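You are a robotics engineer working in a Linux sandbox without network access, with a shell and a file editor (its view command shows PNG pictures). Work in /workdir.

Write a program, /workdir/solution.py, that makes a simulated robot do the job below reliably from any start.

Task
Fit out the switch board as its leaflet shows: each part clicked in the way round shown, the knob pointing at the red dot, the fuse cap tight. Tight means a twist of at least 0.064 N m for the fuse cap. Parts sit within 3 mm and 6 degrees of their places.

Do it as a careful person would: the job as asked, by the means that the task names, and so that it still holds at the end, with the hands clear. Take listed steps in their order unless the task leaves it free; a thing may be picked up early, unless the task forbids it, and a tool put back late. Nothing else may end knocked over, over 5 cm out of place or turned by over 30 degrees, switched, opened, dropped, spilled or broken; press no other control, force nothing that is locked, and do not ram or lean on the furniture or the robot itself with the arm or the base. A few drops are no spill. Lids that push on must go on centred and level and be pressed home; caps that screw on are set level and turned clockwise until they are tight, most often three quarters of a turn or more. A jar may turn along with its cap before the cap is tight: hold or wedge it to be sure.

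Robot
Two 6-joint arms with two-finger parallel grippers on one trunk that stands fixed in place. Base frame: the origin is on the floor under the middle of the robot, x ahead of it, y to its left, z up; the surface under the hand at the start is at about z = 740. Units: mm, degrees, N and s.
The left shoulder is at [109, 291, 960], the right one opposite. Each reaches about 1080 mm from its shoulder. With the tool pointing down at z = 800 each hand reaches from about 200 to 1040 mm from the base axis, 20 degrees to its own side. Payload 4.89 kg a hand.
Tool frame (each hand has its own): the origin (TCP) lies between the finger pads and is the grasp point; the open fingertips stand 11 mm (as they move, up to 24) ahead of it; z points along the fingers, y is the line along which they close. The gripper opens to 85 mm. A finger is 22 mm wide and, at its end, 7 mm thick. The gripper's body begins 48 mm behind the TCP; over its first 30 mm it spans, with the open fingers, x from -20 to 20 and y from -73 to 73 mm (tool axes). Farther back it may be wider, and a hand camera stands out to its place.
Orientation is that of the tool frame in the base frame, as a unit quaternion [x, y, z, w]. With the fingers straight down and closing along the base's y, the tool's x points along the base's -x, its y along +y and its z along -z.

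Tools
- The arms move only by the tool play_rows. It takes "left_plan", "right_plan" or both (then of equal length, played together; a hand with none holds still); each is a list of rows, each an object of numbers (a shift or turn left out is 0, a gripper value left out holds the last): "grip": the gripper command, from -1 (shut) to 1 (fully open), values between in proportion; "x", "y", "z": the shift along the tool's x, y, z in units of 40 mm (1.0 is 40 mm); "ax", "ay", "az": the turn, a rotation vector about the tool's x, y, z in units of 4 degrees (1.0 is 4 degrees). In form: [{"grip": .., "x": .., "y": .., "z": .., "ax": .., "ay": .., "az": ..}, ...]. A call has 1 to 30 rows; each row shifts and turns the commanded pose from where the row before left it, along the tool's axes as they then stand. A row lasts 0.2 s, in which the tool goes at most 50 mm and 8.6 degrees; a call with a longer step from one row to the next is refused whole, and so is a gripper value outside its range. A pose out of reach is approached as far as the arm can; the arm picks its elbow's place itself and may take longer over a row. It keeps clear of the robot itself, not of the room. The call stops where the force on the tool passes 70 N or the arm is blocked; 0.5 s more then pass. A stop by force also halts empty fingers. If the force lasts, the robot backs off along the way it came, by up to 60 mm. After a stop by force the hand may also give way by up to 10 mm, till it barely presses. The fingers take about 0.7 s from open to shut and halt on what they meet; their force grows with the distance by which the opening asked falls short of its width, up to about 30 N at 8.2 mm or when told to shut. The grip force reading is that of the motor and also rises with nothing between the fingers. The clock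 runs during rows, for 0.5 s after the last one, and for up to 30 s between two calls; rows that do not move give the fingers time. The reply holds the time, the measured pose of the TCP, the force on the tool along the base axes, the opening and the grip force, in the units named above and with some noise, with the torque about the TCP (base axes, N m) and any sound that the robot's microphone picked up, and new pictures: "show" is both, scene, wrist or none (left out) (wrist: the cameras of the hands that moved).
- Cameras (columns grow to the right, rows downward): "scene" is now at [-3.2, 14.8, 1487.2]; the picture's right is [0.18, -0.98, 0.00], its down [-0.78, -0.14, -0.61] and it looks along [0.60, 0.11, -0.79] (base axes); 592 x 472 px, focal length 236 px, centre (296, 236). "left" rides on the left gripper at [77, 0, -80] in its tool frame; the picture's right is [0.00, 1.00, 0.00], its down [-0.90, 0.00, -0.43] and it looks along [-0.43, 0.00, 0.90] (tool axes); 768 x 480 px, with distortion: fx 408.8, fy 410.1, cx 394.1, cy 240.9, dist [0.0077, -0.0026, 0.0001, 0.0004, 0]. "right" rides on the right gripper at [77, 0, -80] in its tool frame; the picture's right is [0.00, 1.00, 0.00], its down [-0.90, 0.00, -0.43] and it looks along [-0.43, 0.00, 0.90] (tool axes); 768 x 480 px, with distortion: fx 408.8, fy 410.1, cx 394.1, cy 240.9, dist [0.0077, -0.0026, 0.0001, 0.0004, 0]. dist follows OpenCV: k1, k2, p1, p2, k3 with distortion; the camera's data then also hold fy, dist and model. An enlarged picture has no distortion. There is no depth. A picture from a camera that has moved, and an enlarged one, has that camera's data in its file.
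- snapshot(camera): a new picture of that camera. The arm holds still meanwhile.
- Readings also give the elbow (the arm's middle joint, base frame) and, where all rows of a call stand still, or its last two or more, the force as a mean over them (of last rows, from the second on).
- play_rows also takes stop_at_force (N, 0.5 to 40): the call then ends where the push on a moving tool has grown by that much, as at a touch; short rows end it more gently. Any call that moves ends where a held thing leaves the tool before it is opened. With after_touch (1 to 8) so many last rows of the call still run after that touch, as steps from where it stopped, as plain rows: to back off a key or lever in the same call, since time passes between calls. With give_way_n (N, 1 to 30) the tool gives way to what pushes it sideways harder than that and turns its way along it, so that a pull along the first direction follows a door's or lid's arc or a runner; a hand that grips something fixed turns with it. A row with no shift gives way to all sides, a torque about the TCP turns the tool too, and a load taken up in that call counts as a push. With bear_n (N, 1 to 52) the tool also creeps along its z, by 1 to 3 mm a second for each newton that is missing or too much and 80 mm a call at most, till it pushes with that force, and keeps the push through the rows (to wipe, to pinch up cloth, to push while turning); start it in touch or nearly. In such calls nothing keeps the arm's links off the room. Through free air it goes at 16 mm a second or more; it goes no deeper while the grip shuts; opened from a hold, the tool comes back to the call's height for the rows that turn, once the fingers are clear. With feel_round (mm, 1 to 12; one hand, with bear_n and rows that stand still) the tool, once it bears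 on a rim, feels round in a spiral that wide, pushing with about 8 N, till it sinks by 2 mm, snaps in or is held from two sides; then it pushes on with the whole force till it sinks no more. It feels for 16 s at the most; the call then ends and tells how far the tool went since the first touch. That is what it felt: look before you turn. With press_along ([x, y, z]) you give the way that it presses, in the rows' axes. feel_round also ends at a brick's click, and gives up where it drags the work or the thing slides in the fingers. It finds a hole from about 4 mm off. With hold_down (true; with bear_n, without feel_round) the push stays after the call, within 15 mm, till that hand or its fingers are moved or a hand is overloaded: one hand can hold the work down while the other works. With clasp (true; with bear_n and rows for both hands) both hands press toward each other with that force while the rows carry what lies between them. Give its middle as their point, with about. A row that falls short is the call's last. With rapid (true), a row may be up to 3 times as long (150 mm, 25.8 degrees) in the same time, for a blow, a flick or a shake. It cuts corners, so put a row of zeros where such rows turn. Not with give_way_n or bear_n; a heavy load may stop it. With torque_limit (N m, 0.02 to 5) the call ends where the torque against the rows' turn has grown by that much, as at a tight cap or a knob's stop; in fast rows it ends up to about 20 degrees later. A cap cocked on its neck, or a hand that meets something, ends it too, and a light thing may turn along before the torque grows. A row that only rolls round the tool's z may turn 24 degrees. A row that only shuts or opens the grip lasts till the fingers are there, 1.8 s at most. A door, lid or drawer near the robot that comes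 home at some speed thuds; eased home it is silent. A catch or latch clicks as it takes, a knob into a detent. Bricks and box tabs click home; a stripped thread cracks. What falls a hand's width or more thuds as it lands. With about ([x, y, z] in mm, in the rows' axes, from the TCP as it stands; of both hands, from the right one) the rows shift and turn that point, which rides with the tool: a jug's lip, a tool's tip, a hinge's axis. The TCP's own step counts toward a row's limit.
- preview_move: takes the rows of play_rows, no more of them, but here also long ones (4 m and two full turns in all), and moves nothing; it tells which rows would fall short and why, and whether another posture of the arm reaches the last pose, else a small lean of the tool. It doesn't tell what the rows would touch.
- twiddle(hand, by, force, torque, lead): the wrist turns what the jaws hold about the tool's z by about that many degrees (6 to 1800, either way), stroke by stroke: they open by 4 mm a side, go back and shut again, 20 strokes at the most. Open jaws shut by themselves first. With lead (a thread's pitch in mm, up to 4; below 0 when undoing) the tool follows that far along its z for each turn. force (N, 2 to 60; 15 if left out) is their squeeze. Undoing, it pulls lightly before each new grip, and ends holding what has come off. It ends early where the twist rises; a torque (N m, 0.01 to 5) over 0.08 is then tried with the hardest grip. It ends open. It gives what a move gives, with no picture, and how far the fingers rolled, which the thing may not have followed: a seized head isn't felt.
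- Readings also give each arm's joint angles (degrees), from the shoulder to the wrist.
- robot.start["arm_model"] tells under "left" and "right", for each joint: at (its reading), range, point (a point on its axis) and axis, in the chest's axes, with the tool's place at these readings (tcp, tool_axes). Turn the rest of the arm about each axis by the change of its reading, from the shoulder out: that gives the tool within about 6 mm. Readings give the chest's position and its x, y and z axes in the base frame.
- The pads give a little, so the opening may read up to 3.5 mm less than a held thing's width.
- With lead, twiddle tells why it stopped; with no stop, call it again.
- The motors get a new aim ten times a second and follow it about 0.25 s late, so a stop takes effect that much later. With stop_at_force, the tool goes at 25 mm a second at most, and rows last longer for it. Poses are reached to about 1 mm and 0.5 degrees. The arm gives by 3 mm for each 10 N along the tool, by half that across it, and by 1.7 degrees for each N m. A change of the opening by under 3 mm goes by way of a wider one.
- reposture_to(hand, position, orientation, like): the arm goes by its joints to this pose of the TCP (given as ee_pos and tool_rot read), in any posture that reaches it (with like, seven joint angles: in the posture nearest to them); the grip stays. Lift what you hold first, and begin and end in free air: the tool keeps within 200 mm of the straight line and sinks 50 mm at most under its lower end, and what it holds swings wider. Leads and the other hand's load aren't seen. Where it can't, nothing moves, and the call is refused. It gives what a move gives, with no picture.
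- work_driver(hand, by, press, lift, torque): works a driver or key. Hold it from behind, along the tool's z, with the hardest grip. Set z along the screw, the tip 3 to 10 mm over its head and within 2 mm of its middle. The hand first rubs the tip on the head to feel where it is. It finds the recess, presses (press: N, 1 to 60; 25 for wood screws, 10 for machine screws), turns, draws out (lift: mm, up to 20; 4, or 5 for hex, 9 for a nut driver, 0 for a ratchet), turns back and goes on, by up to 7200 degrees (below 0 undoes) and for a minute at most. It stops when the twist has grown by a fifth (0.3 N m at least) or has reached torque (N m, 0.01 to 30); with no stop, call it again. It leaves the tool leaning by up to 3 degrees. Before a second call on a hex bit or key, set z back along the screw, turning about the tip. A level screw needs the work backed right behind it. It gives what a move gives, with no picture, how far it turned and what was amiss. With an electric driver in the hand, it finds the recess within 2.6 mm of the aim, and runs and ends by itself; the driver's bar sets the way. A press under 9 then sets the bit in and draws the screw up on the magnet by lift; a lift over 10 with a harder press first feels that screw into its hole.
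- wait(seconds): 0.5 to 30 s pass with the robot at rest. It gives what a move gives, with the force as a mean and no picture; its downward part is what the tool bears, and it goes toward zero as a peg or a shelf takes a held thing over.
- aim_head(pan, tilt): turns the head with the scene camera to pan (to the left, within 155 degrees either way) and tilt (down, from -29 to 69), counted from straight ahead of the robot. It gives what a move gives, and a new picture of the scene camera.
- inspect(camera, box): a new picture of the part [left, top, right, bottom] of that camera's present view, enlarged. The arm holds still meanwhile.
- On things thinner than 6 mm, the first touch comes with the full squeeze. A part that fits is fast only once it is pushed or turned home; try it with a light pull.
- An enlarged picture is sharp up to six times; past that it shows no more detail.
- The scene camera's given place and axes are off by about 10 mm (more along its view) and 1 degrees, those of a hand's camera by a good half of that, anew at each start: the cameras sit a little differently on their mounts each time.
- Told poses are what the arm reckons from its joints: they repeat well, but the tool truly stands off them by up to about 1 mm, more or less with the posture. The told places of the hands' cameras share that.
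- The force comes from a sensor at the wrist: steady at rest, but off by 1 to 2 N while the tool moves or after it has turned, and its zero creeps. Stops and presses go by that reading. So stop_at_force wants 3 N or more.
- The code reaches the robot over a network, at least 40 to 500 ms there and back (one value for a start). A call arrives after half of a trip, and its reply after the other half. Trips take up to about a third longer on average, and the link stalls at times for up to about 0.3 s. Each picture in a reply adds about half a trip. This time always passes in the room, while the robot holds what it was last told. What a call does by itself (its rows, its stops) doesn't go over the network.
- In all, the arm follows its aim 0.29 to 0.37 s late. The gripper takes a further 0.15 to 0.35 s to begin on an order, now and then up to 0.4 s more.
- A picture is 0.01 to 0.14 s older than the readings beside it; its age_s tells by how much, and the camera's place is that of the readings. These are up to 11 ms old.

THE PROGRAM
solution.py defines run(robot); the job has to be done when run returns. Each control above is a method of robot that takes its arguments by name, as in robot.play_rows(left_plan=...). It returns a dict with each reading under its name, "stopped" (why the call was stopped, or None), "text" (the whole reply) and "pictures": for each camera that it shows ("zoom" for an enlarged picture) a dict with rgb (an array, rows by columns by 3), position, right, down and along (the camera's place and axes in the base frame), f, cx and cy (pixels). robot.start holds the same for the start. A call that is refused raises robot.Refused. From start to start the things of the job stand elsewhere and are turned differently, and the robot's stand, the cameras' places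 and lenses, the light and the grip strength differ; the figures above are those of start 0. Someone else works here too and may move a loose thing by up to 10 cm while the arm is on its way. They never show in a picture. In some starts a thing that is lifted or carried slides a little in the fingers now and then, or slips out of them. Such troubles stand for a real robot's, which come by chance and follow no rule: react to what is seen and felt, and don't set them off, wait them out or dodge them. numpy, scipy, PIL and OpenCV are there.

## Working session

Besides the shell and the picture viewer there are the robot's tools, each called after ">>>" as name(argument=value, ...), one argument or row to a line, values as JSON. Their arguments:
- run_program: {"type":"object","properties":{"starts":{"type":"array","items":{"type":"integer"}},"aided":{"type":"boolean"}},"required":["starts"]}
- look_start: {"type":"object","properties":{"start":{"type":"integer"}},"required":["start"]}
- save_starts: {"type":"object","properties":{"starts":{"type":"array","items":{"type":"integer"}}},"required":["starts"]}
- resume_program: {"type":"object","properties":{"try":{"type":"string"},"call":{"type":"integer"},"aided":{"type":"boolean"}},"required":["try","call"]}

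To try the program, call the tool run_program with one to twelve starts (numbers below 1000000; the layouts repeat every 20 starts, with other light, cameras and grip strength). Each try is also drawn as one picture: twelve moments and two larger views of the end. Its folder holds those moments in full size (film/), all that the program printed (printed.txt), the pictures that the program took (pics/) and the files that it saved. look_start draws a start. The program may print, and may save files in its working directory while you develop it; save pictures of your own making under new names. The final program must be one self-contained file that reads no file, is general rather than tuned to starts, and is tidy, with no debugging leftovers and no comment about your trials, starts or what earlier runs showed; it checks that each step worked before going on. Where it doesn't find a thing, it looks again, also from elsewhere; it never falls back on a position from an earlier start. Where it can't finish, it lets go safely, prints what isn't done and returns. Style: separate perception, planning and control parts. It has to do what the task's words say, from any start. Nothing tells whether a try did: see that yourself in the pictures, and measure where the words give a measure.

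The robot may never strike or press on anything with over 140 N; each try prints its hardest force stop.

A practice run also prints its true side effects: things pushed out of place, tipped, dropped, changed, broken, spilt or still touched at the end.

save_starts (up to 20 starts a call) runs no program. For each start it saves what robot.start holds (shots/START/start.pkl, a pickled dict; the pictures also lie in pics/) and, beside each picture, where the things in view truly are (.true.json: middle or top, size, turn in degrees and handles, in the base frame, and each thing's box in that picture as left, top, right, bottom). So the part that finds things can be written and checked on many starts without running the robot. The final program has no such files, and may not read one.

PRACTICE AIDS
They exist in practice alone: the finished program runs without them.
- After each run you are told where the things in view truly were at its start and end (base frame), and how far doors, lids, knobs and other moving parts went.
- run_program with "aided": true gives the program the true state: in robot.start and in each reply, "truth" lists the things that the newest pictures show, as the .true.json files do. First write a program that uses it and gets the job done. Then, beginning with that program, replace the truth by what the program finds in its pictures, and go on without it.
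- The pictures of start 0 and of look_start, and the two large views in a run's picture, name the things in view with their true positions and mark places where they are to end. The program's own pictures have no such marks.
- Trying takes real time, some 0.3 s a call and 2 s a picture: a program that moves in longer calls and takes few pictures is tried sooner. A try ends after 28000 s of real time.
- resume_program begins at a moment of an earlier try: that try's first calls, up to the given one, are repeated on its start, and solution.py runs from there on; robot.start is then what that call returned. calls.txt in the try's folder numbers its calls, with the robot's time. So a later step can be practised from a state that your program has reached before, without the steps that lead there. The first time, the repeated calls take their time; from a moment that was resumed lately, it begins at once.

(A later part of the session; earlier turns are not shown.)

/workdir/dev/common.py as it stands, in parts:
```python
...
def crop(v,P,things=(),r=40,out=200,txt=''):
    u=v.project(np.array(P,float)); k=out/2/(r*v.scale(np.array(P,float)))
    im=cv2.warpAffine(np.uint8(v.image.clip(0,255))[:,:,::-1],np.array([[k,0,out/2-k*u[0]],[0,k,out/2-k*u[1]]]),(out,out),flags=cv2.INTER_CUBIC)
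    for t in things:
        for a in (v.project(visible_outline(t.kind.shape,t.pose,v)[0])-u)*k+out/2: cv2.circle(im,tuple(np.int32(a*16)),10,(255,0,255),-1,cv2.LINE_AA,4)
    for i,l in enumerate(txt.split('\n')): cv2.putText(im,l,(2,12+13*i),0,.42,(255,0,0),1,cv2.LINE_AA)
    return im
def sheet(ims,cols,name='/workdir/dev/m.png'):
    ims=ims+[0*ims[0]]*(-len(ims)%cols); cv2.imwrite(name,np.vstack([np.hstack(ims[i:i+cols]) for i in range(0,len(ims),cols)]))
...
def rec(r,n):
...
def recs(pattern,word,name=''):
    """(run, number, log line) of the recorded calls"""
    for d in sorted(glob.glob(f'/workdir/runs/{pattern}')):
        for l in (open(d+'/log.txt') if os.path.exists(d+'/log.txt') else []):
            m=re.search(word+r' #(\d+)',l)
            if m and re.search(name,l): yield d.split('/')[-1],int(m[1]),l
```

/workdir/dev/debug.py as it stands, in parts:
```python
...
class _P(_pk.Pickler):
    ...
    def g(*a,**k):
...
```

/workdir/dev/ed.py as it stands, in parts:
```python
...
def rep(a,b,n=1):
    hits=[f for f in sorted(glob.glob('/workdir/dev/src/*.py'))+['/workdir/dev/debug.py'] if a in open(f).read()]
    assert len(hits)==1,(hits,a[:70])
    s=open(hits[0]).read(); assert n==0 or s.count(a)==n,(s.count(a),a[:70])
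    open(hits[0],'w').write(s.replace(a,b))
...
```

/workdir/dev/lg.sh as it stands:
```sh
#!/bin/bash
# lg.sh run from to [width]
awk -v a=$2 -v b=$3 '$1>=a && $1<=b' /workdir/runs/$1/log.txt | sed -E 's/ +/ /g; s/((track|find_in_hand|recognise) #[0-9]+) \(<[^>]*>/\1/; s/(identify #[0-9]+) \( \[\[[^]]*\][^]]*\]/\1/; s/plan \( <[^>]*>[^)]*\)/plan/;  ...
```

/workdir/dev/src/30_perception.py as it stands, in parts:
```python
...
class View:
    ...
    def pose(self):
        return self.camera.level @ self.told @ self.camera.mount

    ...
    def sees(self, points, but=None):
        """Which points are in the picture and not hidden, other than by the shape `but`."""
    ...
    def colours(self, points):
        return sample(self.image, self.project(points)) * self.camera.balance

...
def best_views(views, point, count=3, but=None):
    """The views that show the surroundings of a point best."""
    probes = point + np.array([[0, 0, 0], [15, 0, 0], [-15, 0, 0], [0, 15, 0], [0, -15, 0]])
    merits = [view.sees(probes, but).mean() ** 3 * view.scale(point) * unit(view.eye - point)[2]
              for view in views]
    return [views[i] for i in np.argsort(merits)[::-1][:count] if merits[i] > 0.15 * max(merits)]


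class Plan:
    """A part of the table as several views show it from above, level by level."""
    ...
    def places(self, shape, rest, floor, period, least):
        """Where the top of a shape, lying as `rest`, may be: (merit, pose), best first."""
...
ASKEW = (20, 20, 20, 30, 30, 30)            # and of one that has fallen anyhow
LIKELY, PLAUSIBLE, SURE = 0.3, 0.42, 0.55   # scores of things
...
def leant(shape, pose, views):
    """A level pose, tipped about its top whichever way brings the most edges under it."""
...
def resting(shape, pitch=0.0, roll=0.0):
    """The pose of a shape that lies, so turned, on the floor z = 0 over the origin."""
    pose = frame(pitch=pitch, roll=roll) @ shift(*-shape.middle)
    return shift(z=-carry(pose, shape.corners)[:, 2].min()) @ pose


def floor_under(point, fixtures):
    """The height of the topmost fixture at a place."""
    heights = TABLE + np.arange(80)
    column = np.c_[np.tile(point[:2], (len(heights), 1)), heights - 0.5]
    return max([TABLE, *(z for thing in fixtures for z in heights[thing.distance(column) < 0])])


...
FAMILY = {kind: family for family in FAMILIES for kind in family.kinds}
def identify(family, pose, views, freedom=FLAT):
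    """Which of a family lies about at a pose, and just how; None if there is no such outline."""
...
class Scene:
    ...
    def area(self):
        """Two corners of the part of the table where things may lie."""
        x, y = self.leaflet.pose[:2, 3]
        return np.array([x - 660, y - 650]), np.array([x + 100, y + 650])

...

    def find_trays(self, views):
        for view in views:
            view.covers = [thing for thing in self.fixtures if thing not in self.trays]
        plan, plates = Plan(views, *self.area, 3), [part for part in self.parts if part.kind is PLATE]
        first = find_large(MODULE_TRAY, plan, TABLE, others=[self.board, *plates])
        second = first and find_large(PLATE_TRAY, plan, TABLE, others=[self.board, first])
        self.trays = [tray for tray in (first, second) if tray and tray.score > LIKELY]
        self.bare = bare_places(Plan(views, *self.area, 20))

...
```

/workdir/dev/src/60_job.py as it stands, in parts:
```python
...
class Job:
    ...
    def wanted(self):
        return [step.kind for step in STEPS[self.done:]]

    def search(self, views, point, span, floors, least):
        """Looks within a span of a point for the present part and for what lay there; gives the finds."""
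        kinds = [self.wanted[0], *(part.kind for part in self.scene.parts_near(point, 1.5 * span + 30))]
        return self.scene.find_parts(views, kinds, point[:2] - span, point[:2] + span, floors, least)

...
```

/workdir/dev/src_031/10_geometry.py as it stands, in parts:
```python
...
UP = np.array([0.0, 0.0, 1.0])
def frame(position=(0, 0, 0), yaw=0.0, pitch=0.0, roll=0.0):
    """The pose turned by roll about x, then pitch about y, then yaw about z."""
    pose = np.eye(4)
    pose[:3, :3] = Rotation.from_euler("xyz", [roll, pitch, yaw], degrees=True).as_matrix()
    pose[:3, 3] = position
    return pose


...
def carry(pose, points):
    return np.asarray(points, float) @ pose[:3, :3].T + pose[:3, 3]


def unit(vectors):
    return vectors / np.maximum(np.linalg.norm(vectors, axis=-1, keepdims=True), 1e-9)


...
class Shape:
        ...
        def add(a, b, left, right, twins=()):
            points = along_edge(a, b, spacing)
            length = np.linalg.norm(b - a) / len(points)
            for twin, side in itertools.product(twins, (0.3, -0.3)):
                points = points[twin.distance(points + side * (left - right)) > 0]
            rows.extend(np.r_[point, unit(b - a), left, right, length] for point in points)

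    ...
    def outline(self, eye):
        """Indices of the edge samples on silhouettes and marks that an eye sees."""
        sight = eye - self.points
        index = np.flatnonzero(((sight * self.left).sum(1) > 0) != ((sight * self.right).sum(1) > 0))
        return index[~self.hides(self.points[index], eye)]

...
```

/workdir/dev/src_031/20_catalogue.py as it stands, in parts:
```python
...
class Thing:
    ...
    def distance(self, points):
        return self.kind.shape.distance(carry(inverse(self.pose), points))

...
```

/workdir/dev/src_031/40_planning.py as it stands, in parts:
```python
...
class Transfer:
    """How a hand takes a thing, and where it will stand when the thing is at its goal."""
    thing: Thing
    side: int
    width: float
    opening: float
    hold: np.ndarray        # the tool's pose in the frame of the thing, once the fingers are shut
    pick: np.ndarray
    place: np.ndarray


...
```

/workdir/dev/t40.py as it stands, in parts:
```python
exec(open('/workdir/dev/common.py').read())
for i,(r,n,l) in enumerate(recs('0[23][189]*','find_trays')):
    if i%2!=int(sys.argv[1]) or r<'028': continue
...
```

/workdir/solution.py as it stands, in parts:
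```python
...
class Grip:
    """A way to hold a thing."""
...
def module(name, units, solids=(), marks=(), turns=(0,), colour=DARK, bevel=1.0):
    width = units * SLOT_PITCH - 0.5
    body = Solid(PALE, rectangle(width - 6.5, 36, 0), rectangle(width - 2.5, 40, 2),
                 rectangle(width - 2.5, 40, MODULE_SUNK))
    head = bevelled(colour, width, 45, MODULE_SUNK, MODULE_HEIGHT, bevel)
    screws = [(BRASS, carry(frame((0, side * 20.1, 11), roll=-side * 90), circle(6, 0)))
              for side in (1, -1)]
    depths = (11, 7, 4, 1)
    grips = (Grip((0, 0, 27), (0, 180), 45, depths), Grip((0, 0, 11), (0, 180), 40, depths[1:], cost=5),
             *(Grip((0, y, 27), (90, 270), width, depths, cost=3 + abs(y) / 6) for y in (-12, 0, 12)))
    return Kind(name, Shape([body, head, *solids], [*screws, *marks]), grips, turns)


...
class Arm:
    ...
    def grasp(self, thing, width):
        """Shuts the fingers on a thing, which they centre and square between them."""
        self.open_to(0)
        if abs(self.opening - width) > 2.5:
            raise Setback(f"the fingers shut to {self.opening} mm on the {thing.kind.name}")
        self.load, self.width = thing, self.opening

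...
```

>>> run_program(
  starts=[41,43,46,48,50],
  aided=true,
)

```text
start 41: the program ran to its end; ended at 1014 s after 369 calls; force stops 0; side effects: none; picture: runs/032_start41/film.png
truly, at the start (base frame, mm): mounting panel middle [677.0, 6.0, 768.0], turned -93.0 degrees; white fuse middle [583.0, -275.0, 760.0], turned -90.0 degrees; light switch middle [395.0, 264.0, 758.0], turned -169.0 degrees; light switch middle [590.0, 263.0, 762.0], turned -90.0 degrees; light switch middle [674.0, 317.0, 762.0], turned -90.0 degrees; light switch middle [661.0, 217.0, 762.0], turned -19.0 degrees; fan regulator middle [791.0, 377.0, 764.0], turned -7.0 degrees; fuse holder middle [509.0, 139.0, 759.0], turned -76.0 degrees; indicator lamp middle [612.0, 445.0, 757.0], turned -98.0 degrees; power switch middle [739.0, 302.0, 762.0], turned 100.0 degrees; socket module middle [584.0, 349.0, 760.0], turned 71.0 degrees; blank module middle [461.0, 268.0, 756.0], turned 67.0 degrees; fuse cap middle [564.0, -310.0, 753.0], turned -166.0 degrees; face plate middle [718.0, -275.0, 760.0], turned -90.0 degrees; regulator knob middle [446.0, -124.0, 747.0], turned 41.0 degrees; white parts tray middle [678.0, -275.0, 749.0], turned -90.0 degrees
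truly, at the end (base frame, mm): mounting panel middle [677.0, 6.0, 768.0], turned -93.0 degrees; light switch middle [712.0, -8.0, 793.0], turned -93.0 degrees; light switch middle [714.0, 37.0, 793.0], turned -93.0 degrees; light switch middle [713.0, 15.0, 793.0], turned -93.0 degrees; light switch middle [716.0, 60.0, 793.0], turned -93.0 degrees; fan regulator middle [710.0, -41.0, 795.0], turned -93.0 degrees; fuse holder middle [645.0, 64.0, 794.0], turned -93.0 degrees; indicator lamp middle [644.0, 41.0, 792.0], turned -94.0 degrees; power switch middle [672.0, 17.0, 813.0], turned 169.0 degrees; socket module middle [584.0, 349.0, 760.0], turned 71.0 degrees; blank module middle [455.0, 273.0, 756.0], turned 69.0 degrees; fuse cap middle [564.0, -310.0, 753.0], turned -166.0 degrees; face plate middle [718.0, -275.0, 760.0], turned -90.0 degrees; regulator knob middle [446.0, -124.0, 747.0], turned 41.0 degrees; green duster middle [598.0, 554.0, 753.0], its own corners [[552.0, 494.0, 746.0], [565.0, 502.0, 753.0], [539.0, 519.0, 747.0], [595.0, 487.0, 753.0]], 29% lying open; yellow cloth middle [618.0, -552.0, 759.0], its own corners [[715.0, -626.0, 741.0], [671.0, -531.0, 741.0], [505.0, -461.0, 741.0], [644.0, -548.0, 787.0]], 27% lying open
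Stopped because still lost. Not fitted: power switch, blank module, socket module, face plate, fuse, fuse cap, regulator knob.

start 43: the program ran to its end; ended at 1294 s after 486 calls; force stops 0; side effects: none; picture: runs/032_start43/film.png
truly, at the start (base frame, mm): mounting panel middle [705.0, 11.0, 768.0], turned -90.0 degrees; white fuse middle [579.0, -285.0, 760.0], turned -84.0 degrees; light switch middle [654.0, 447.0, 758.0], turned 135.0 degrees; light switch middle [571.0, 260.0, 762.0], turned -76.0 degrees; light switch middle [674.0, 317.0, 762.0], turned -90.0 degrees; light switch middle [668.0, 193.0, 762.0], turned -112.0 degrees; fan regulator middle [918.0, 296.0, 760.0], turned -49.0 degrees; fuse holder middle [574.0, 325.0, 763.0], turned -173.0 degrees; indicator lamp middle [411.0, 366.0, 757.0], turned -163.0 degrees; power switch middle [684.0, 243.0, 762.0], turned 114.0 degrees; socket module middle [551.0, -38.0, 756.0], turned 74.0 degrees; blank module middle [511.0, 269.0, 756.0], turned -4.0 degrees; fuse cap middle [552.0, -340.0, 753.0], turned 53.0 degrees; face plate middle [743.0, -327.0, 760.0], turned 160.0 degrees; regulator knob middle [483.0, -237.0, 747.0], turned -54.0 degrees; white parts tray middle [678.0, 290.0, 747.0], turned -90.0 degrees
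truly, at the end (base frame, mm): mounting panel middle [705.0, 11.0, 768.0], turned -90.0 degrees; light switch middle [740.0, 1.0, 793.0], turned -90.0 degrees; light switch middle [740.0, 46.0, 793.0], turned -90.0 degrees; light switch middle [740.0, 23.0, 793.0], turned -90.0 degrees; light switch middle [740.0, 68.0, 793.0], turned -90.0 degrees; fan regulator middle [740.0, -33.0, 795.0], turned -89.0 degrees; fuse holder middle [669.0, 67.0, 794.0], turned -90.0 degrees; indicator lamp middle [670.0, 45.0, 792.0], turned -90.0 degrees; power switch middle [670.0, 22.0, 793.0], turned -90.0 degrees; socket module middle [551.0, -38.0, 756.0], turned 74.0 degrees; blank module middle [511.0, 82.0, 751.0], turned -30.0 degrees; fuse cap middle [552.0, -340.0, 753.0], turned 53.0 degrees; face plate middle [743.0, -327.0, 760.0], turned 160.0 degrees; regulator knob middle [483.0, -237.0, 747.0], turned -54.0 degrees; green duster middle [598.0, 554.0, 753.0], its own corners [[552.0, 494.0, 746.0], [565.0, 502.0, 753.0], [539.0, 519.0, 747.0], [595.0, 487.0, 753.0]], 29% lying open; yellow cloth middle [618.0, -552.0, 759.0], its own corners [[715.0, -626.0, 741.0], [671.0, -531.0, 741.0], [505.0, -461.0, 741.0], [644.0, -548.0, 787.0]], 27% lying open
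Stopped because the fingers shut to 44.9 mm on the blank module. Not fitted: blank module, socket module, face plate, fuse, fuse cap, regulator knob.

start 46: the program ran to its end; ended at 405 s after 179 calls; force stops 0; side effects: none; picture: runs/032_start46/film.png
truly, at the start (base frame, mm): mounting panel middle [640.0, 63.0, 768.0], turned -88.0 degrees; white fuse middle [530.0, -215.0, 760.0], turned -96.0 degrees; light switch middle [518.0, 424.0, 762.0], turned -177.0 degrees; light switch middle [540.0, 313.0, 762.0], turned -90.0 degrees; light switch middle [624.0, 367.0, 762.0], turned -90.0 degrees; light switch middle [624.0, 260.0, 762.0], turned -90.0 degrees; fan regulator middle [710.0, 385.0, 764.0], turned -90.0 degrees; fuse holder middle [635.0, 413.0, 763.0], turned -106.0 degrees; indicator lamp middle [432.0, 255.0, 757.0], turned -40.0 degrees; power switch middle [624.0, 313.0, 762.0], turned -90.0 degrees; socket module middle [710.0, 295.0, 760.0], turned -90.0 degrees; blank module middle [660.0, 519.0, 756.0], turned 50.0 degrees; fuse cap middle [494.0, -318.0, 753.0], turned 82.0 degrees; face plate middle [644.0, -197.0, 757.0], turned -98.0 degrees; regulator knob middle [515.0, -136.0, 751.0], turned 27.0 degrees; white parts tray middle [628.0, 340.0, 747.0], turned -90.0 degrees
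truly, at the end (base frame, mm): mounting panel middle [640.0, 63.0, 768.0], turned -88.0 degrees; light switch middle [675.0, 53.0, 793.0], turned -88.0 degrees; light switch middle [674.0, 98.0, 793.0], turned -88.0 degrees; light switch middle [675.0, 76.0, 793.0], turned -88.0 degrees; light switch middle [673.0, 121.0, 793.0], turned -88.0 degrees; fan regulator middle [700.0, 286.0, 796.0], turned -82.0 degrees; fuse holder middle [635.0, 413.0, 763.0], turned -106.0 degrees; indicator lamp middle [432.0, 255.0, 757.0], turned -40.0 degrees; power switch middle [624.0, 313.0, 762.0], turned -90.0 degrees; socket module middle [710.0, 295.0, 760.0], turned -89.0 degrees; blank module middle [660.0, 519.0, 756.0], turned 50.0 degrees; fuse cap middle [494.0, -318.0, 753.0], turned 82.0 degrees; face plate middle [644.0, -197.0, 757.0], turned -98.0 degrees; regulator knob middle [515.0, -136.0, 751.0], turned 27.0 degrees; green duster middle [548.0, 604.0, 753.0], its own corners [[502.0, 544.0, 746.0], [515.0, 552.0, 753.0], [489.0, 569.0, 747.0], [545.0, 537.0, 753.0]], 29% lying open; yellow cloth middle [568.0, -502.0, 759.0], its own corners [[665.0, -576.0, 741.0], [621.0, -481.0, 741.0], [455.0, -411.0, 741.0], [594.0, -498.0, 787.0]], 27% lying open
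Stopped because still lost. Not fitted: fan regulator, indicator lamp, fuse holder, power switch, blank module, socket module, face plate, fuse, fuse cap, regulator knob.

start 48: the program ran to its end; ended at 1016 s after 361 calls; force stops 0; side effects: none; picture: runs/032_start48/film.png
truly, at the start (base frame, mm): mounting panel middle [732.0, 7.0, 768.0], turned -93.0 degrees; white fuse middle [633.0, -275.0, 760.0], turned -90.0 degrees; light switch middle [640.0, 370.0, 762.0], turned -90.0 degrees; light switch middle [638.0, 281.0, 762.0], turned 25.0 degrees; light switch middle [750.0, 316.0, 762.0], turned -5.0 degrees; light switch middle [783.0, 200.0, 762.0], turned 157.0 degrees; fan regulator middle [656.0, 443.0, 760.0], turned -138.0 degrees; fuse holder middle [995.0, 268.0, 759.0], turned 174.0 degrees; indicator lamp middle [475.0, 151.0, 757.0], turned -92.0 degrees; power switch middle [724.0, 263.0, 762.0], turned -90.0 degrees; socket module middle [525.0, 340.0, 756.0], turned 172.0 degrees; blank module middle [554.0, 166.0, 756.0], turned -33.0 degrees; fuse cap middle [534.0, -366.0, 749.0], turned 126.0 degrees; face plate middle [842.0, -334.0, 760.0], turned -150.0 degrees; regulator knob middle [492.0, -134.0, 747.0], turned 163.0 degrees; white parts tray middle [728.0, -275.0, 749.0], turned -90.0 degrees
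truly, at the end (base frame, mm): mounting panel middle [732.0, 7.0, 768.0], turned -93.0 degrees; light switch middle [767.0, -6.0, 793.0], turned -93.0 degrees; light switch middle [770.0, 39.0, 793.0], turned -93.0 degrees; light switch middle [768.0, 16.0, 793.0], turned -93.0 degrees; light switch middle [771.0, 61.0, 793.0], turned -93.0 degrees; fan regulator middle [765.0, -40.0, 795.0], turned -93.0 degrees; fuse holder middle [1031.0, 262.0, 751.0], turned 178.0 degrees; indicator lamp middle [699.0, 42.0, 792.0], turned 87.0 degrees; power switch middle [724.0, 263.0, 762.0], turned -90.0 degrees; socket module middle [525.0, 340.0, 756.0], turned 172.0 degrees; blank module middle [554.0, 166.0, 756.0], turned -33.0 degrees; fuse cap middle [534.0, -366.0, 749.0], turned 126.0 degrees; face plate middle [842.0, -334.0, 760.0], turned -150.0 degrees; regulator knob middle [492.0, -134.0, 747.0], turned 163.0 degrees; green duster middle [648.0, 554.0, 753.0], its own corners [[602.0, 494.0, 746.0], [615.0, 502.0, 753.0], [589.0, 519.0, 747.0], [645.0, 487.0, 753.0]], 29% lying open; yellow cloth middle [668.0, -552.0, 759.0], its own corners [[765.0, -626.0, 741.0], [721.0, -531.0, 741.0], [555.0, -461.0, 741.0], [694.0, -548.0, 787.0]], 27% lying open
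Stopped because still lost. Not fitted: fuse holder, power switch, blank module, socket module, face plate, fuse, fuse cap, regulator knob.

start 50: the program ran to its end; ended at 1234 s after 387 calls; force stops 0; side effects: none; picture: runs/032_start50/film.png
truly, at the start (base frame, mm): mounting panel middle [778.0, 73.0, 768.0], turned -91.0 degrees; white fuse middle [685.0, -228.0, 760.0], turned -90.0 degrees; light switch middle [677.0, 421.0, 762.0], turned -168.0 degrees; light switch middle [687.0, 345.0, 762.0], turned 10.0 degrees; light switch middle [774.0, 367.0, 762.0], turned -90.0 degrees; light switch middle [774.0, 260.0, 762.0], turned -90.0 degrees; fan regulator middle [954.0, 387.0, 760.0], turned -117.0 degrees; fuse holder middle [711.0, 280.0, 763.0], turned -41.0 degrees; indicator lamp middle [514.0, 236.0, 757.0], turned -12.0 degrees; power switch middle [774.0, 313.0, 762.0], turned -90.0 degrees; socket module middle [862.0, 405.0, 760.0], turned 81.0 degrees; blank module middle [800.0, 434.0, 760.0], turned 75.0 degrees; fuse cap middle [506.0, -253.0, 749.0], turned 127.0 degrees; face plate middle [820.0, -228.0, 760.0], turned -90.0 degrees; regulator knob middle [536.0, -79.0, 747.0], turned 153.0 degrees; white parts tray middle [778.0, 340.0, 747.0], turned -90.0 degrees
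truly, at the end (base frame, mm): mounting panel middle [778.0, 73.0, 768.0], turned -91.0 degrees; light switch middle [813.0, 61.0, 793.0], turned -91.0 degrees; light switch middle [814.0, 106.0, 793.0], turned -91.0 degrees; light switch middle [813.0, 83.0, 793.0], turned -91.0 degrees; light switch middle [814.0, 128.0, 793.0], turned -91.0 degrees; fan regulator middle [812.0, 27.0, 795.0], turned -90.0 degrees; fuse holder middle [743.0, 129.0, 794.0], turned -91.0 degrees; indicator lamp middle [744.0, 107.0, 792.0], turned -91.0 degrees; power switch middle [743.0, 84.0, 793.0], turned -91.0 degrees; socket module middle [862.0, 405.0, 760.0], turned 81.0 degrees; blank module middle [744.0, 52.0, 782.0], turned -6.0 degrees; fuse cap middle [506.0, -253.0, 749.0], turned 127.0 degrees; face plate middle [820.0, -228.0, 760.0], turned -90.0 degrees; regulator knob middle [536.0, -79.0, 747.0], turned 153.0 degrees; green duster middle [698.0, 604.0, 753.0], its own corners [[652.0, 544.0, 746.0], [665.0, 552.0, 753.0], [639.0, 569.0, 747.0], [695.0, 537.0, 753.0]], 29% lying open; yellow cloth middle [718.0, -502.0, 759.0], its own corners [[815.0, -576.0, 741.0], [771.0, -481.0, 741.0], [605.0, -411.0, 741.0], [744.0, -498.0, 787.0]], 27% lying open
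Stopped because still lost. Not fitted: blank module, socket module, face plate, fuse, fuse cap, regulator knob.
```

```bash
cd /workdir && cat > dev/dl.sh <<'E'
for d in /workdir/runs/$1_start*; do echo == $(basename $d) drops $(grep -c DROP $d/log.txt) $(grep END $d/log.txt); grep -E "SETBACK|Traceback|Error|passed its limit" $d/log.txt | grep -v "slipped from\|still lost" | awk '{$2="";$3="";print}' | cut -c1-110; done
E
bash dev/dl.sh 032
cat > dev/t41.py <<'E'
exec(open('/workdir/dev/common.py').read())
ims=[]
for d in sorted(glob.glob(f'/workdir/runs/{sys.argv[1]}_*')):
    r=d.split('/')[-1]; L=open(d+'/log.txt').read().splitlines()
    if not any('GAVE UP' in l for l in L): continue
    l=[l for l in L if 'slipped from' in l][-1]; a=int(l.split()[0]); name=re.search('the (.*) slipped',l)[1]
    R=[(n,l) for _,n,l in recs(r,'find_p(?:arts|late)') if int(l.split()[0])>a]; print(r,name,[n for n,l in R])
    V=[(v,g) for n,l in R[:2] for v in rec(r,n)[1] for g in v.truth if g['name'].endswith(name)][:6]
    ims+=[crop(v,g['centre'],[],55 if name!='face plate' else 170,260,f'{r[4:]} {v.idx} t{g["tilt"]}') for v,g in V]+[np.zeros((260,260,3),np.uint8)]*(6-len(V))
sheet(ims,6)
E
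python3 dev/t41.py 032
```

```text
== 032_start41 drops 5 369 1014.2 END 7 7 0 cpu 369
93   the fingers shut to 0.0 mm on the light switch
368   no power switch is to be found
== 032_start43 drops 6 486 1293.5 END 8 8 0 cpu 412
406   the fingers shut to 44.9 mm on the blank module
425   the fingers shut to 44.9 mm on the blank module
444   the fingers shut to 44.9 mm on the blank module
463   the fingers shut to 44.9 mm on the blank module
482   the fingers shut to 44.9 mm on the blank module
482   GAVE UP the fingers shut to 44.9 mm on the blank module
== 032_start46 drops 2 179 404.6 END 4 4 0 cpu 208
178   no fan regulator is to be found
== 032_start48 drops 4 361 1016.4 END 6 7 1 cpu 376
203   the fingers shut to 44.9 mm on the power switch
223   the fingers shut to 44.9 mm on the power switch
243   the fingers shut to 44.9 mm on the power switch
322   the fingers cannot get at the light switch [1030.6 261.8 750.7]
333   the fingers cannot get at the indicator lamp [1029.8 261.9 750.7]
360   no fuse holder is to be found
== 032_start50 drops 6 387 1233.7 END 8 8 0 cpu 545
386   no blank module is to be found
032_start41 power switch [60, 61, 62]
032_start43 blank module [65, 66, 68, 71, 72, 75, 76, 79, 80, 83, 84]
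032_start46 fan regulator [24, 25, 26]
032_start48 fuse holder [55, 56, 57, 58, 59]
032_start50 blank module [60, 62, 63, 64]
```

View /workdir/dev/m.png

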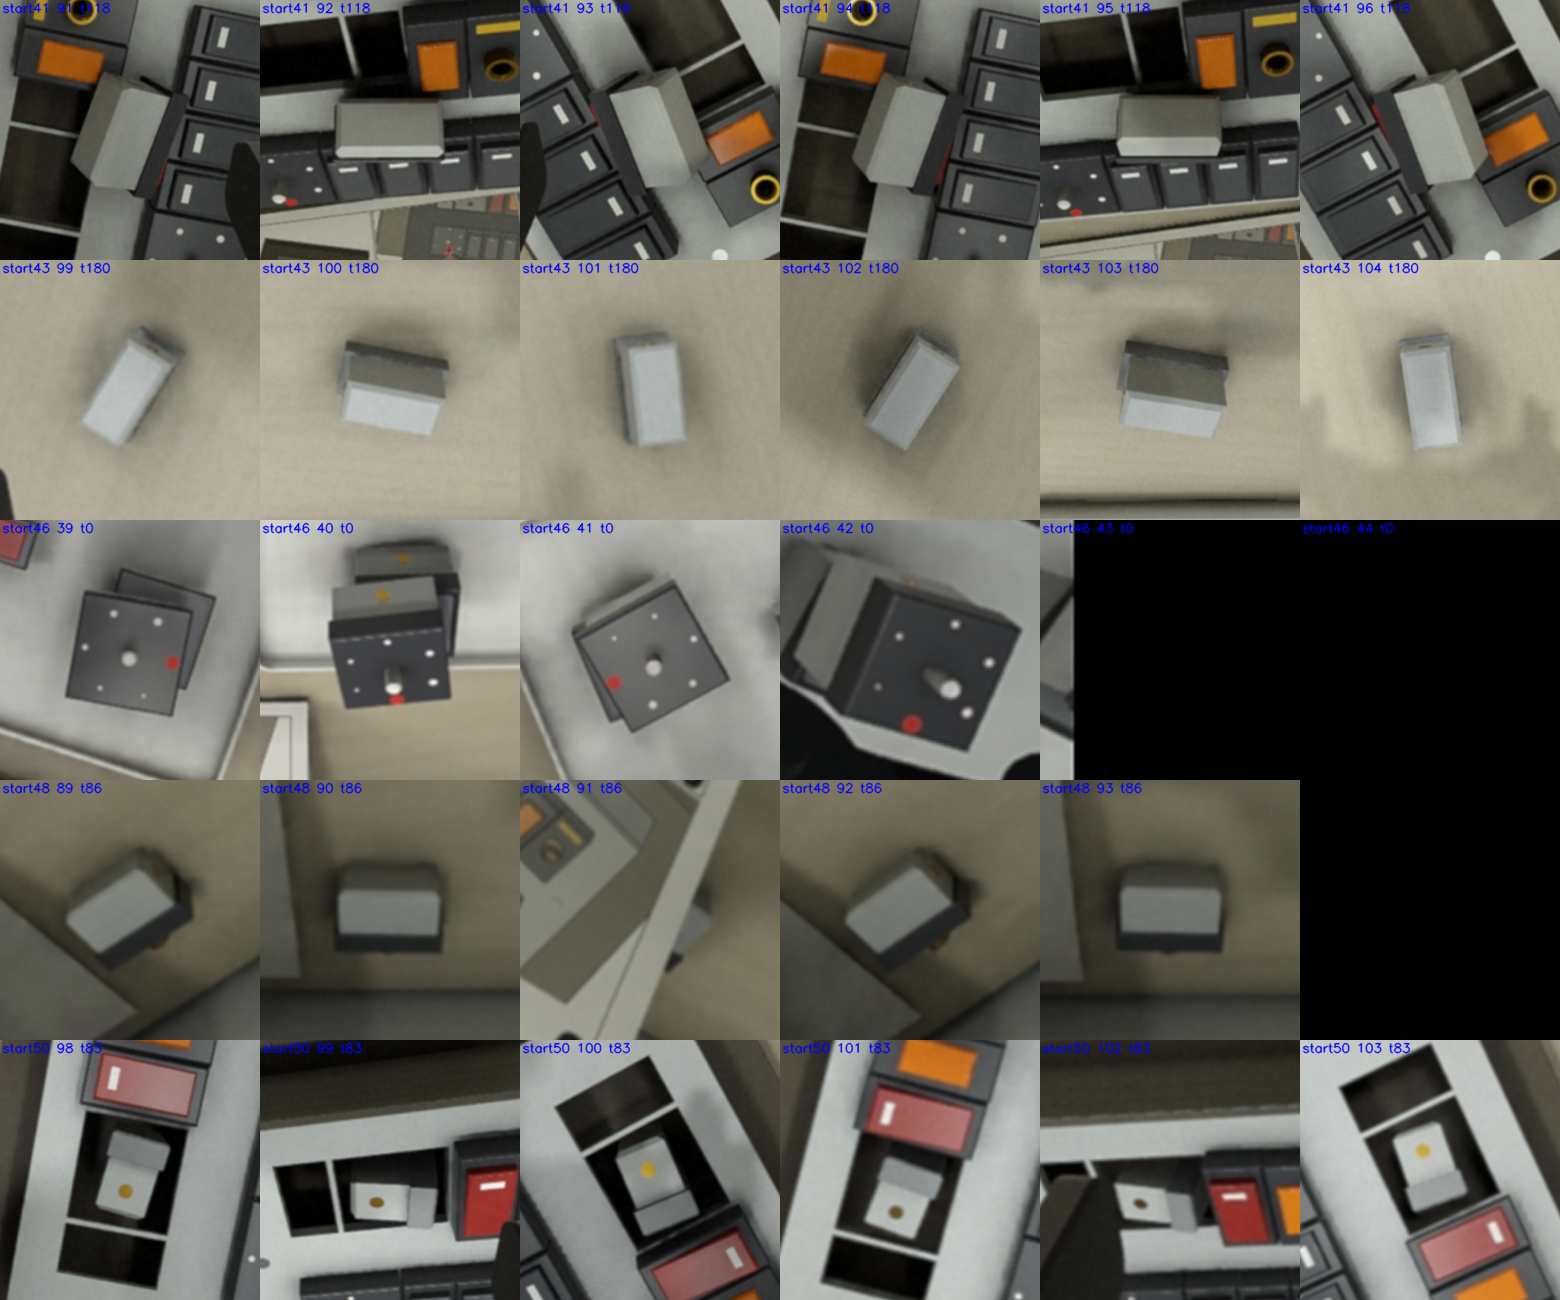

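```bash
cd /workdir && dev/lg.sh 032_start43 398 406 230; dev/lg.sh 032_start41 88 101 200; cat > dev/t42.py <<'E'
exec(open('/workdir/dev/common.py').read())
CASES=[('024_start41',24,'fan regulator'),('031_start40',37,'indicator lamp'),('031_start41',26,'fan regulator'),('031_start41',29,'indicator lamp'),('031_start43',31,'light switch'),('032_start41',60,'power switch'),('032_start41',61,'power switch'),('032_start46',24,'fan regulator'),('032_start50',60,'blank module'),('032_start50',62,'blank module'),('024_start47',58,'blank module')]
for r,n,name in CASES:
    A=rec(r,n); sc,views,wanted,low,high,floors,least=A
    g=max([g for v in views for g in v.truth if g['name']==name],key=lambda g:g['tilt']); c=np.array(g['centre'])
    for v in views: v.covers=sc.fixtures
    found=[p for p in sc.parts if np.linalg.norm((p.middle-c)[:2])>25]
    t0=time.time()
    plan=Plan(views,np.maximum(low,sc.area[0])-30,np.minimum(high,sc.area[1])+30,1.5); fam=FAMILY[wanted[0]]; C=[]
    for way in fam.ways:
      for floor in np.arange(742,815,11):
        for m,p in plan.places(fam.outline,resting(fam.outline,*way[:2]),floor,way[2],0.25)[:12]:
            mid=carry(p,fam.outline.middle); top=np.r_[mid[:2],carry(p,fam.outline.corners)[:,2].max()]
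            if not any(t.score>SURE and t.distance(mid)<9 for t in found) and top[2]>floor_under(mid,sc.fixtures)+4: C.append((m,p,way,floor))
    C.sort(key=lambda c:-c[0]); print(r,n,c,g['tilt'],len(C),round(time.time()-t0))
    for i,(m,p,way,floor) in enumerate(C[:30]):
        if np.linalg.norm((carry(p,fam.outline.middle)-c)[:2])>20: continue
        vs=best_views(views,carry(p,fam.outline.middle)+20*UP)
        t=identify(fam,leant(fam.outline,p,vs),vs,ASKEW)
        if t and t.score>.5: print('   ',i,round(m,2),way,floor,t.kind.name,round(t.score,2),round(t.tilt),(t.middle-c).round(1)); 
        if t and t.score>.7: break
E
python3 dev/t42.py
```

```text
401 find_parts #68 -> (<blank module [498.6 89.8 749.6] y-30.0 t86.4 s0.66>) TRUE {('blank module', (512.0, 82.0, 751.0), -30.0, 86)} cpu3.6
401 plan -> (T(blank module s1 w40 o52 [[520.4 77.2 766.4] y-30.0 t41.4] [[426.5 -5.3 766.2] y-60.0 t45.0]) False) cpu3.0
403 recognise #69 v109) -> <blank module [498.3 90.2 749.6] y-30.0 t86.4 s0.89> TRUE blank module d[ 0.1 0.2 -0.4] y-30.0 t86 chkTrue 
403 plan -> (T(blank module s1 w40 o52 [[520.1 77.6 766.4] y-30.0 t41.4] [[426.5 -5.3 766.2] y-60.0 t45.0]) False) cpu2.5
405 feel (L [[520.1 77.6 766.4] y-30.0 t41.4] 5) -> False at [-0.5 0.6 -0.2] [-0. 0.2 -0. ] F[-0.1, 0.1, -0.6] 
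406 SETBACK the fingers shut to 44.9 mm on the blank module
406 >> recover ( )
88 press ( L light switch) -> -1.22 
88 >> fit_part ( light switch)
88 plan -> (T(light switch s1 w45 o57 [[673.7 320.9 781.9] y-90.0 t0.0] [[712.9 18.5 830.3] y-93.3 t0.0]) True) 
90 recognise #14 v29) -> <light switch [674.1 316.5 744. ] y-90.0 t0.0 s0.96> TRUE light switch d[ 0.1 -0.5 -0. ] y-90.0 t0 chkTrue 
90 plan -> (T(light switch s1 w45 o57 [[674.1 320.5 781.9] y-90.0 t0.0] [[712.9 18.5 830.3] y-93.3 t0.0]) True) 
92 feel (L [[674.1 320.5 781.9] y-90.0 t0.0] 5) -> False at [ 0.1 0.5 -0.5] [-0. 0.2 0.4] F[0.0, -0.4, -0.2] 
93 SETBACK the fingers shut to 0.0 mm on the light switch
93 >> recover ( )
101 find_parts #15 -> (<socket module [584. 349. 744.] y70.8 t0.0 s1.02> <indicator lamp [612. 445.1 740. ] y82.0 t0.0 s1.01> <fan regulator [791.2 376.9 744. ] y-6.6 t0.0 s0.96> <light switch [599.1 
101 >> fit_part ( light switch)
101 plan -> (T(light switch s1 w45 o57 [[599.1 278.4 781.9] y87.2 t0.0] [[712.7 14.5 830.3] y86.7 t0.0]) True) 
024_start41 24 [709. -42. 809.] 29 97 6
    0 0.59 (0, 0, 90) 786 fan regulator 1.06 28 [-0.2 -0.5 -0.7]
031_start40 37 [546. 197. 762.] 160 146 10
    26 0.51 (180, 0, 180) 742 light switch 0.74 160 [ 0.3 -0.1 -1.3]
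031_start41 26 [706. -42. 807.] 30 105 6
    20 0.42 (0, 0, 90) 775 fan regulator 1.03 31 [ 0.5 -0.2 -1.5]
031_start41 29 [605. 392. 762.] 154 33 10
    4 0.41 (180, 0, 180) 742 light switch 0.79 155 [-0.6 -0.4 -1. ]
031_start43 31 [768.   1. 805.] 30 135 11
032_start41 60 [672.  17. 813.] 118 97 3
032_start41 61 [672.  17. 813.] 118 95 2
    26 0.39 (86.4, 0, 360) 786 light switch 0.75 118 [ 0.1 -0.7 -0.3]
032_start46 24 [700. 286. 796.] 0 106 7
    0 0.69 (0, 0, 90) 775 fan regulator 0.99 1 [-1.  0.  0.]
032_start50 60 [744.  52. 782.] 83 95 3
032_start50 62 [744.  52. 782.] 83 131 11
024_start47 58 [660.  44. 782.] 84 132 11
```

```bash
cd /workdir && cat > /tmp/e.py <<'E'
exec(open('dev/ed.py').read())
rep("Grip((0, 0, 11), (0, 180), 40, depths[1:], cost=5)","Grip((0, 0, 11), (0, 180), 45, depths[1:], cost=5)")
rep('''    width: float
    depths: tuple''','''    width: float            # the most that the pads may meet
    depths: tuple''')
rep("        if abs(self.opening - width) > 2.5:\n","        if not min(width - 2.5, 0.85 * width) < self.opening < width + 2.5:\n")
E
python3 /tmp/e.py; dev/build.sh; awk 'length>118{print FILENAME":"FNR": "length}' solution.py; cat dev/src/10_geometry.py | head -120; sed -n 1,22p dev/src/40_planning.py
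python3 - <<'E'
import ast,re,collections
s=open('/workdir/solution.py').read(); t=ast.parse(s)
names=set()
for n in ast.walk(t):
    if isinstance(n,(ast.FunctionDef,ast.ClassDef)): names.add(n.name)
    elif isinstance(n,ast.Name) and isinstance(n.ctx,ast.Store): names.add(n.id)
    elif isinstance(n,ast.Attribute) and isinstance(n.ctx,ast.Store): names.add(n.attr)
    elif isinstance(n,ast.alias): names.add(n.asname or n.name)
    elif isinstance(n,ast.arg): names.add(n.arg)
used=collections.Counter([n.id for n in ast.walk(t) if isinstance(n,ast.Name) and isinstance(n.ctx,ast.Load)]+[n.attr for n in ast.walk(t) if isinstance(n,ast.Attribute) and isinstance(n.ctx,ast.Load)])
print('unused',[n for n in names if not used[n]])
import builtins
print('undefined',{n.id for n in ast.walk(t) if isinstance(n,ast.Name) and n.id not in names and not hasattr(builtins,n.id)})
for f in ast.walk(t):
    if isinstance(f,ast.FunctionDef):
        L={n.id for n in ast.walk(f) if isinstance(n,ast.Name) and isinstance(n.ctx,ast.Load)}
        S={n.id for n in ast.walk(f) if isinstance(n,ast.Name) and isinstance(n.ctx,ast.Store)}|{a.arg for a in f.args.args}
        if S-L-{'_','self'}: print(f.name,S-L-{'_','self'})
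E
```

```text
2129 lines
"""Fits out the switch board in the order of its leaflet.

The file has five parts: geometry and the catalogue of shapes, perception,
planning, control, and the job that ties them together.  Lengths are in mm,
angles in degrees, and poses are 4 x 4 matrices in the base frame.
"""
import contextlib
import functools
import itertools
import re
from dataclasses import dataclass

import cv2
import numpy as np
from scipy import ndimage
from scipy.optimize import least_squares
from scipy.spatial import cKDTree
from scipy.spatial.transform import Rotation

# =============================================================================
# Geometry
# =============================================================================

UP = np.array([0.0, 0.0, 1.0])


def frame(position=(0, 0, 0), yaw=0.0, pitch=0.0, roll=0.0):
    """The pose turned by roll about x, then pitch about y, then yaw about z."""
    pose = np.eye(4)
    pose[:3, :3] = Rotation.from_euler("xyz", [roll, pitch, yaw], degrees=True).as_matrix()
    pose[:3, 3] = position
    return pose


def shift(x=0.0, y=0.0, z=0.0):
    pose = np.eye(4)
    pose[:3, 3] = x, y, z
    return pose


def motion(step, pivot=(0, 0, 0)):
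    """A shift (step[:3]) and a turn (rotation vector step[3:]) about a pivot."""
    pose = np.eye(4)
    pose[:3, :3] = cv2.Rodrigues(np.radians(np.asarray(step[3:], float)))[0]
    pose[:3, 3] = np.add(step[:3], pivot) - pose[:3, :3] @ pivot
    return pose


def inverse(pose):
    return np.linalg.inv(pose)


def carry(pose, points):
    return np.asarray(points, float) @ pose[:3, :3].T + pose[:3, 3]


def unit(vectors):
    return vectors / np.maximum(np.linalg.norm(vectors, axis=-1, keepdims=True), 1e-9)


def wrap(angle):
    return (angle + 180.0) % 360.0 - 180.0


def bearing(vector):
    return np.degrees(np.arctan2(vector[1], vector[0]))


def angle_between(a, b):
    return np.degrees(np.arccos(np.clip(unit(a) @ unit(b), -1, 1)))


def turn_of(pose):
    return Rotation.from_matrix(pose[:3, :3]).as_rotvec(degrees=True)


def apart(a, b):
    """The distance and the angle between two poses."""
    return np.linalg.norm(a[:3, 3] - b[:3, 3]), np.linalg.norm(turn_of(inverse(a) @ b))


def rectangle(width, length, z, x=0.0, y=0.0):
    corners = np.array([[1, -1, 0], [1, 1, 0], [-1, 1, 0], [-1, -1, 0]])
    return corners * [width / 2, length / 2, 0] + [x, y, z]


def circle(diameter, z, x=0.0, y=0.0):
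    angles = np.linspace(0, 2 * np.pi, 32 if diameter > 10 else 16, endpoint=False)
    return np.c_[np.cos(angles), np.sin(angles), 0 * angles] * diameter / 2 + [x, y, z]


def normal_of(polygon):
    return unit(np.cross(polygon, np.roll(polygon, -1, 0)).sum(0))


def along_edge(a, b, spacing):
    count = max(1, int(round(np.linalg.norm(b - a) / spacing)))
    return a + ((np.arange(count) + 0.5) / count)[:, None] * (b - a)


class Solid:
    """A convex body of one colour, lofted through rings from bottom to top."""

    def __init__(self, colour, *rings):
        self.colour, self.rings = colour, rings
        self.corners = np.vstack(rings)
        n = len(rings[0])
        self.faces = [list(range(n))[::-1], list(range(len(self.corners) - n, len(self.corners)))]
        for low in range(0, len(self.corners) - n, n):
            self.faces += [[low + i, low + (i + 1) % n, low + n + (i + 1) % n, low + n + i]
                           for i in range(n)]
        self.normals = np.array([normal_of(self.corners[face]) for face in self.faces])
        self.offsets = (self.corners @ self.normals.T).max(0)

    def moved(self, pose):
        return Solid(self.colour, *(carry(pose, ring) for ring in self.rings))

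    def distance(self, points):
        """How far points are outside, at the least; negative inside."""
        return (points @ self.normals.T - self.offsets).max(-1)
# =============================================================================
# Planning
# =============================================================================

LEFT, RIGHT = 1, -1
DOWN = frame(pitch=180)
EYE = np.array([77.0, 0.0, -80.0])          # the hand camera, in the tool frame
GAZE = unit(np.array([-0.55, 0.0, 0.835]))  # the middle of what it sees past the fingers
TRAVEL_HEIGHT = TABLE + 102                 # clear of everything but the leaflet
HOVER = 45.0                                # how far back from a grasp the hand takes its last look
RELEASE = 7.0                               # how much the fingers open to let go


def hand_pose(position, yaw=0.0, pitch=0.0):
    return frame(position, yaw, pitch) @ DOWN


def looking_at(point, yaw=0.0, pitch=0.0, distance=0.0):
    """The tool's pose that has a point in the middle of the view."""
    return hand_pose(point, yaw, pitch) @ shift(*(-EYE - distance * GAZE))


unused ['run', '_']
undefined {'refusal', 'latest'}
```

```bash
cd /workdir && cat > dev/t43.py <<'E'
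exec(open('/workdir/dev/common.py').read())
done={}
for r,n,l in recs('0[23][189]*','find_trays'):
    k=int(r.split('start')[1])%20
    if r<'028' or k in done or r=='028_start57': continue
    sc,views=rec(r,n)
    S=sc.leaflet.pose@frame((0,-96.5,1),roll=62)
    u,v=np.meshgrid(np.linspace(-210,210,390),np.linspace(300,0,280)); P=carry(S,np.dstack([u,v,0*u]).reshape(-1,3))
    out=np.zeros((len(P),3)); q=np.zeros(len(P))
    for w in views:
        w.covers=[]; m=w.sees(P)*(unit(w.eye-P)@S[:3,2]).clip(0)/np.linalg.norm(w.eye-P,axis=1)**2*((P-w.eye)@w.pose[:3,2]>20)
        b=m>q; out[b]=w.colours(P)[b]; q=np.maximum(q,m)
    im=np.uint8(out.clip(0,255)).reshape(280,390,3)[:,:,::-1].copy(); cv2.putText(im,str(k),(4,18),0,.6,(255,0,0),2); done[k]=im
sheet([done[k] for k in sorted(done)],5)
E
python3 dev/t43.py; ls dev/*.png | head -20; ls shots | head -30
```

```text
dev/m.png
dev/m1.png
dev/m2.png
dev/m20.png
dev/m22.png
dev/m30.png
dev/scenes0.png
dev/scenes1.png
0
1
10
11
12
13
14
15
16
17
18
19
2
3
4
5
6
7
8
9
```

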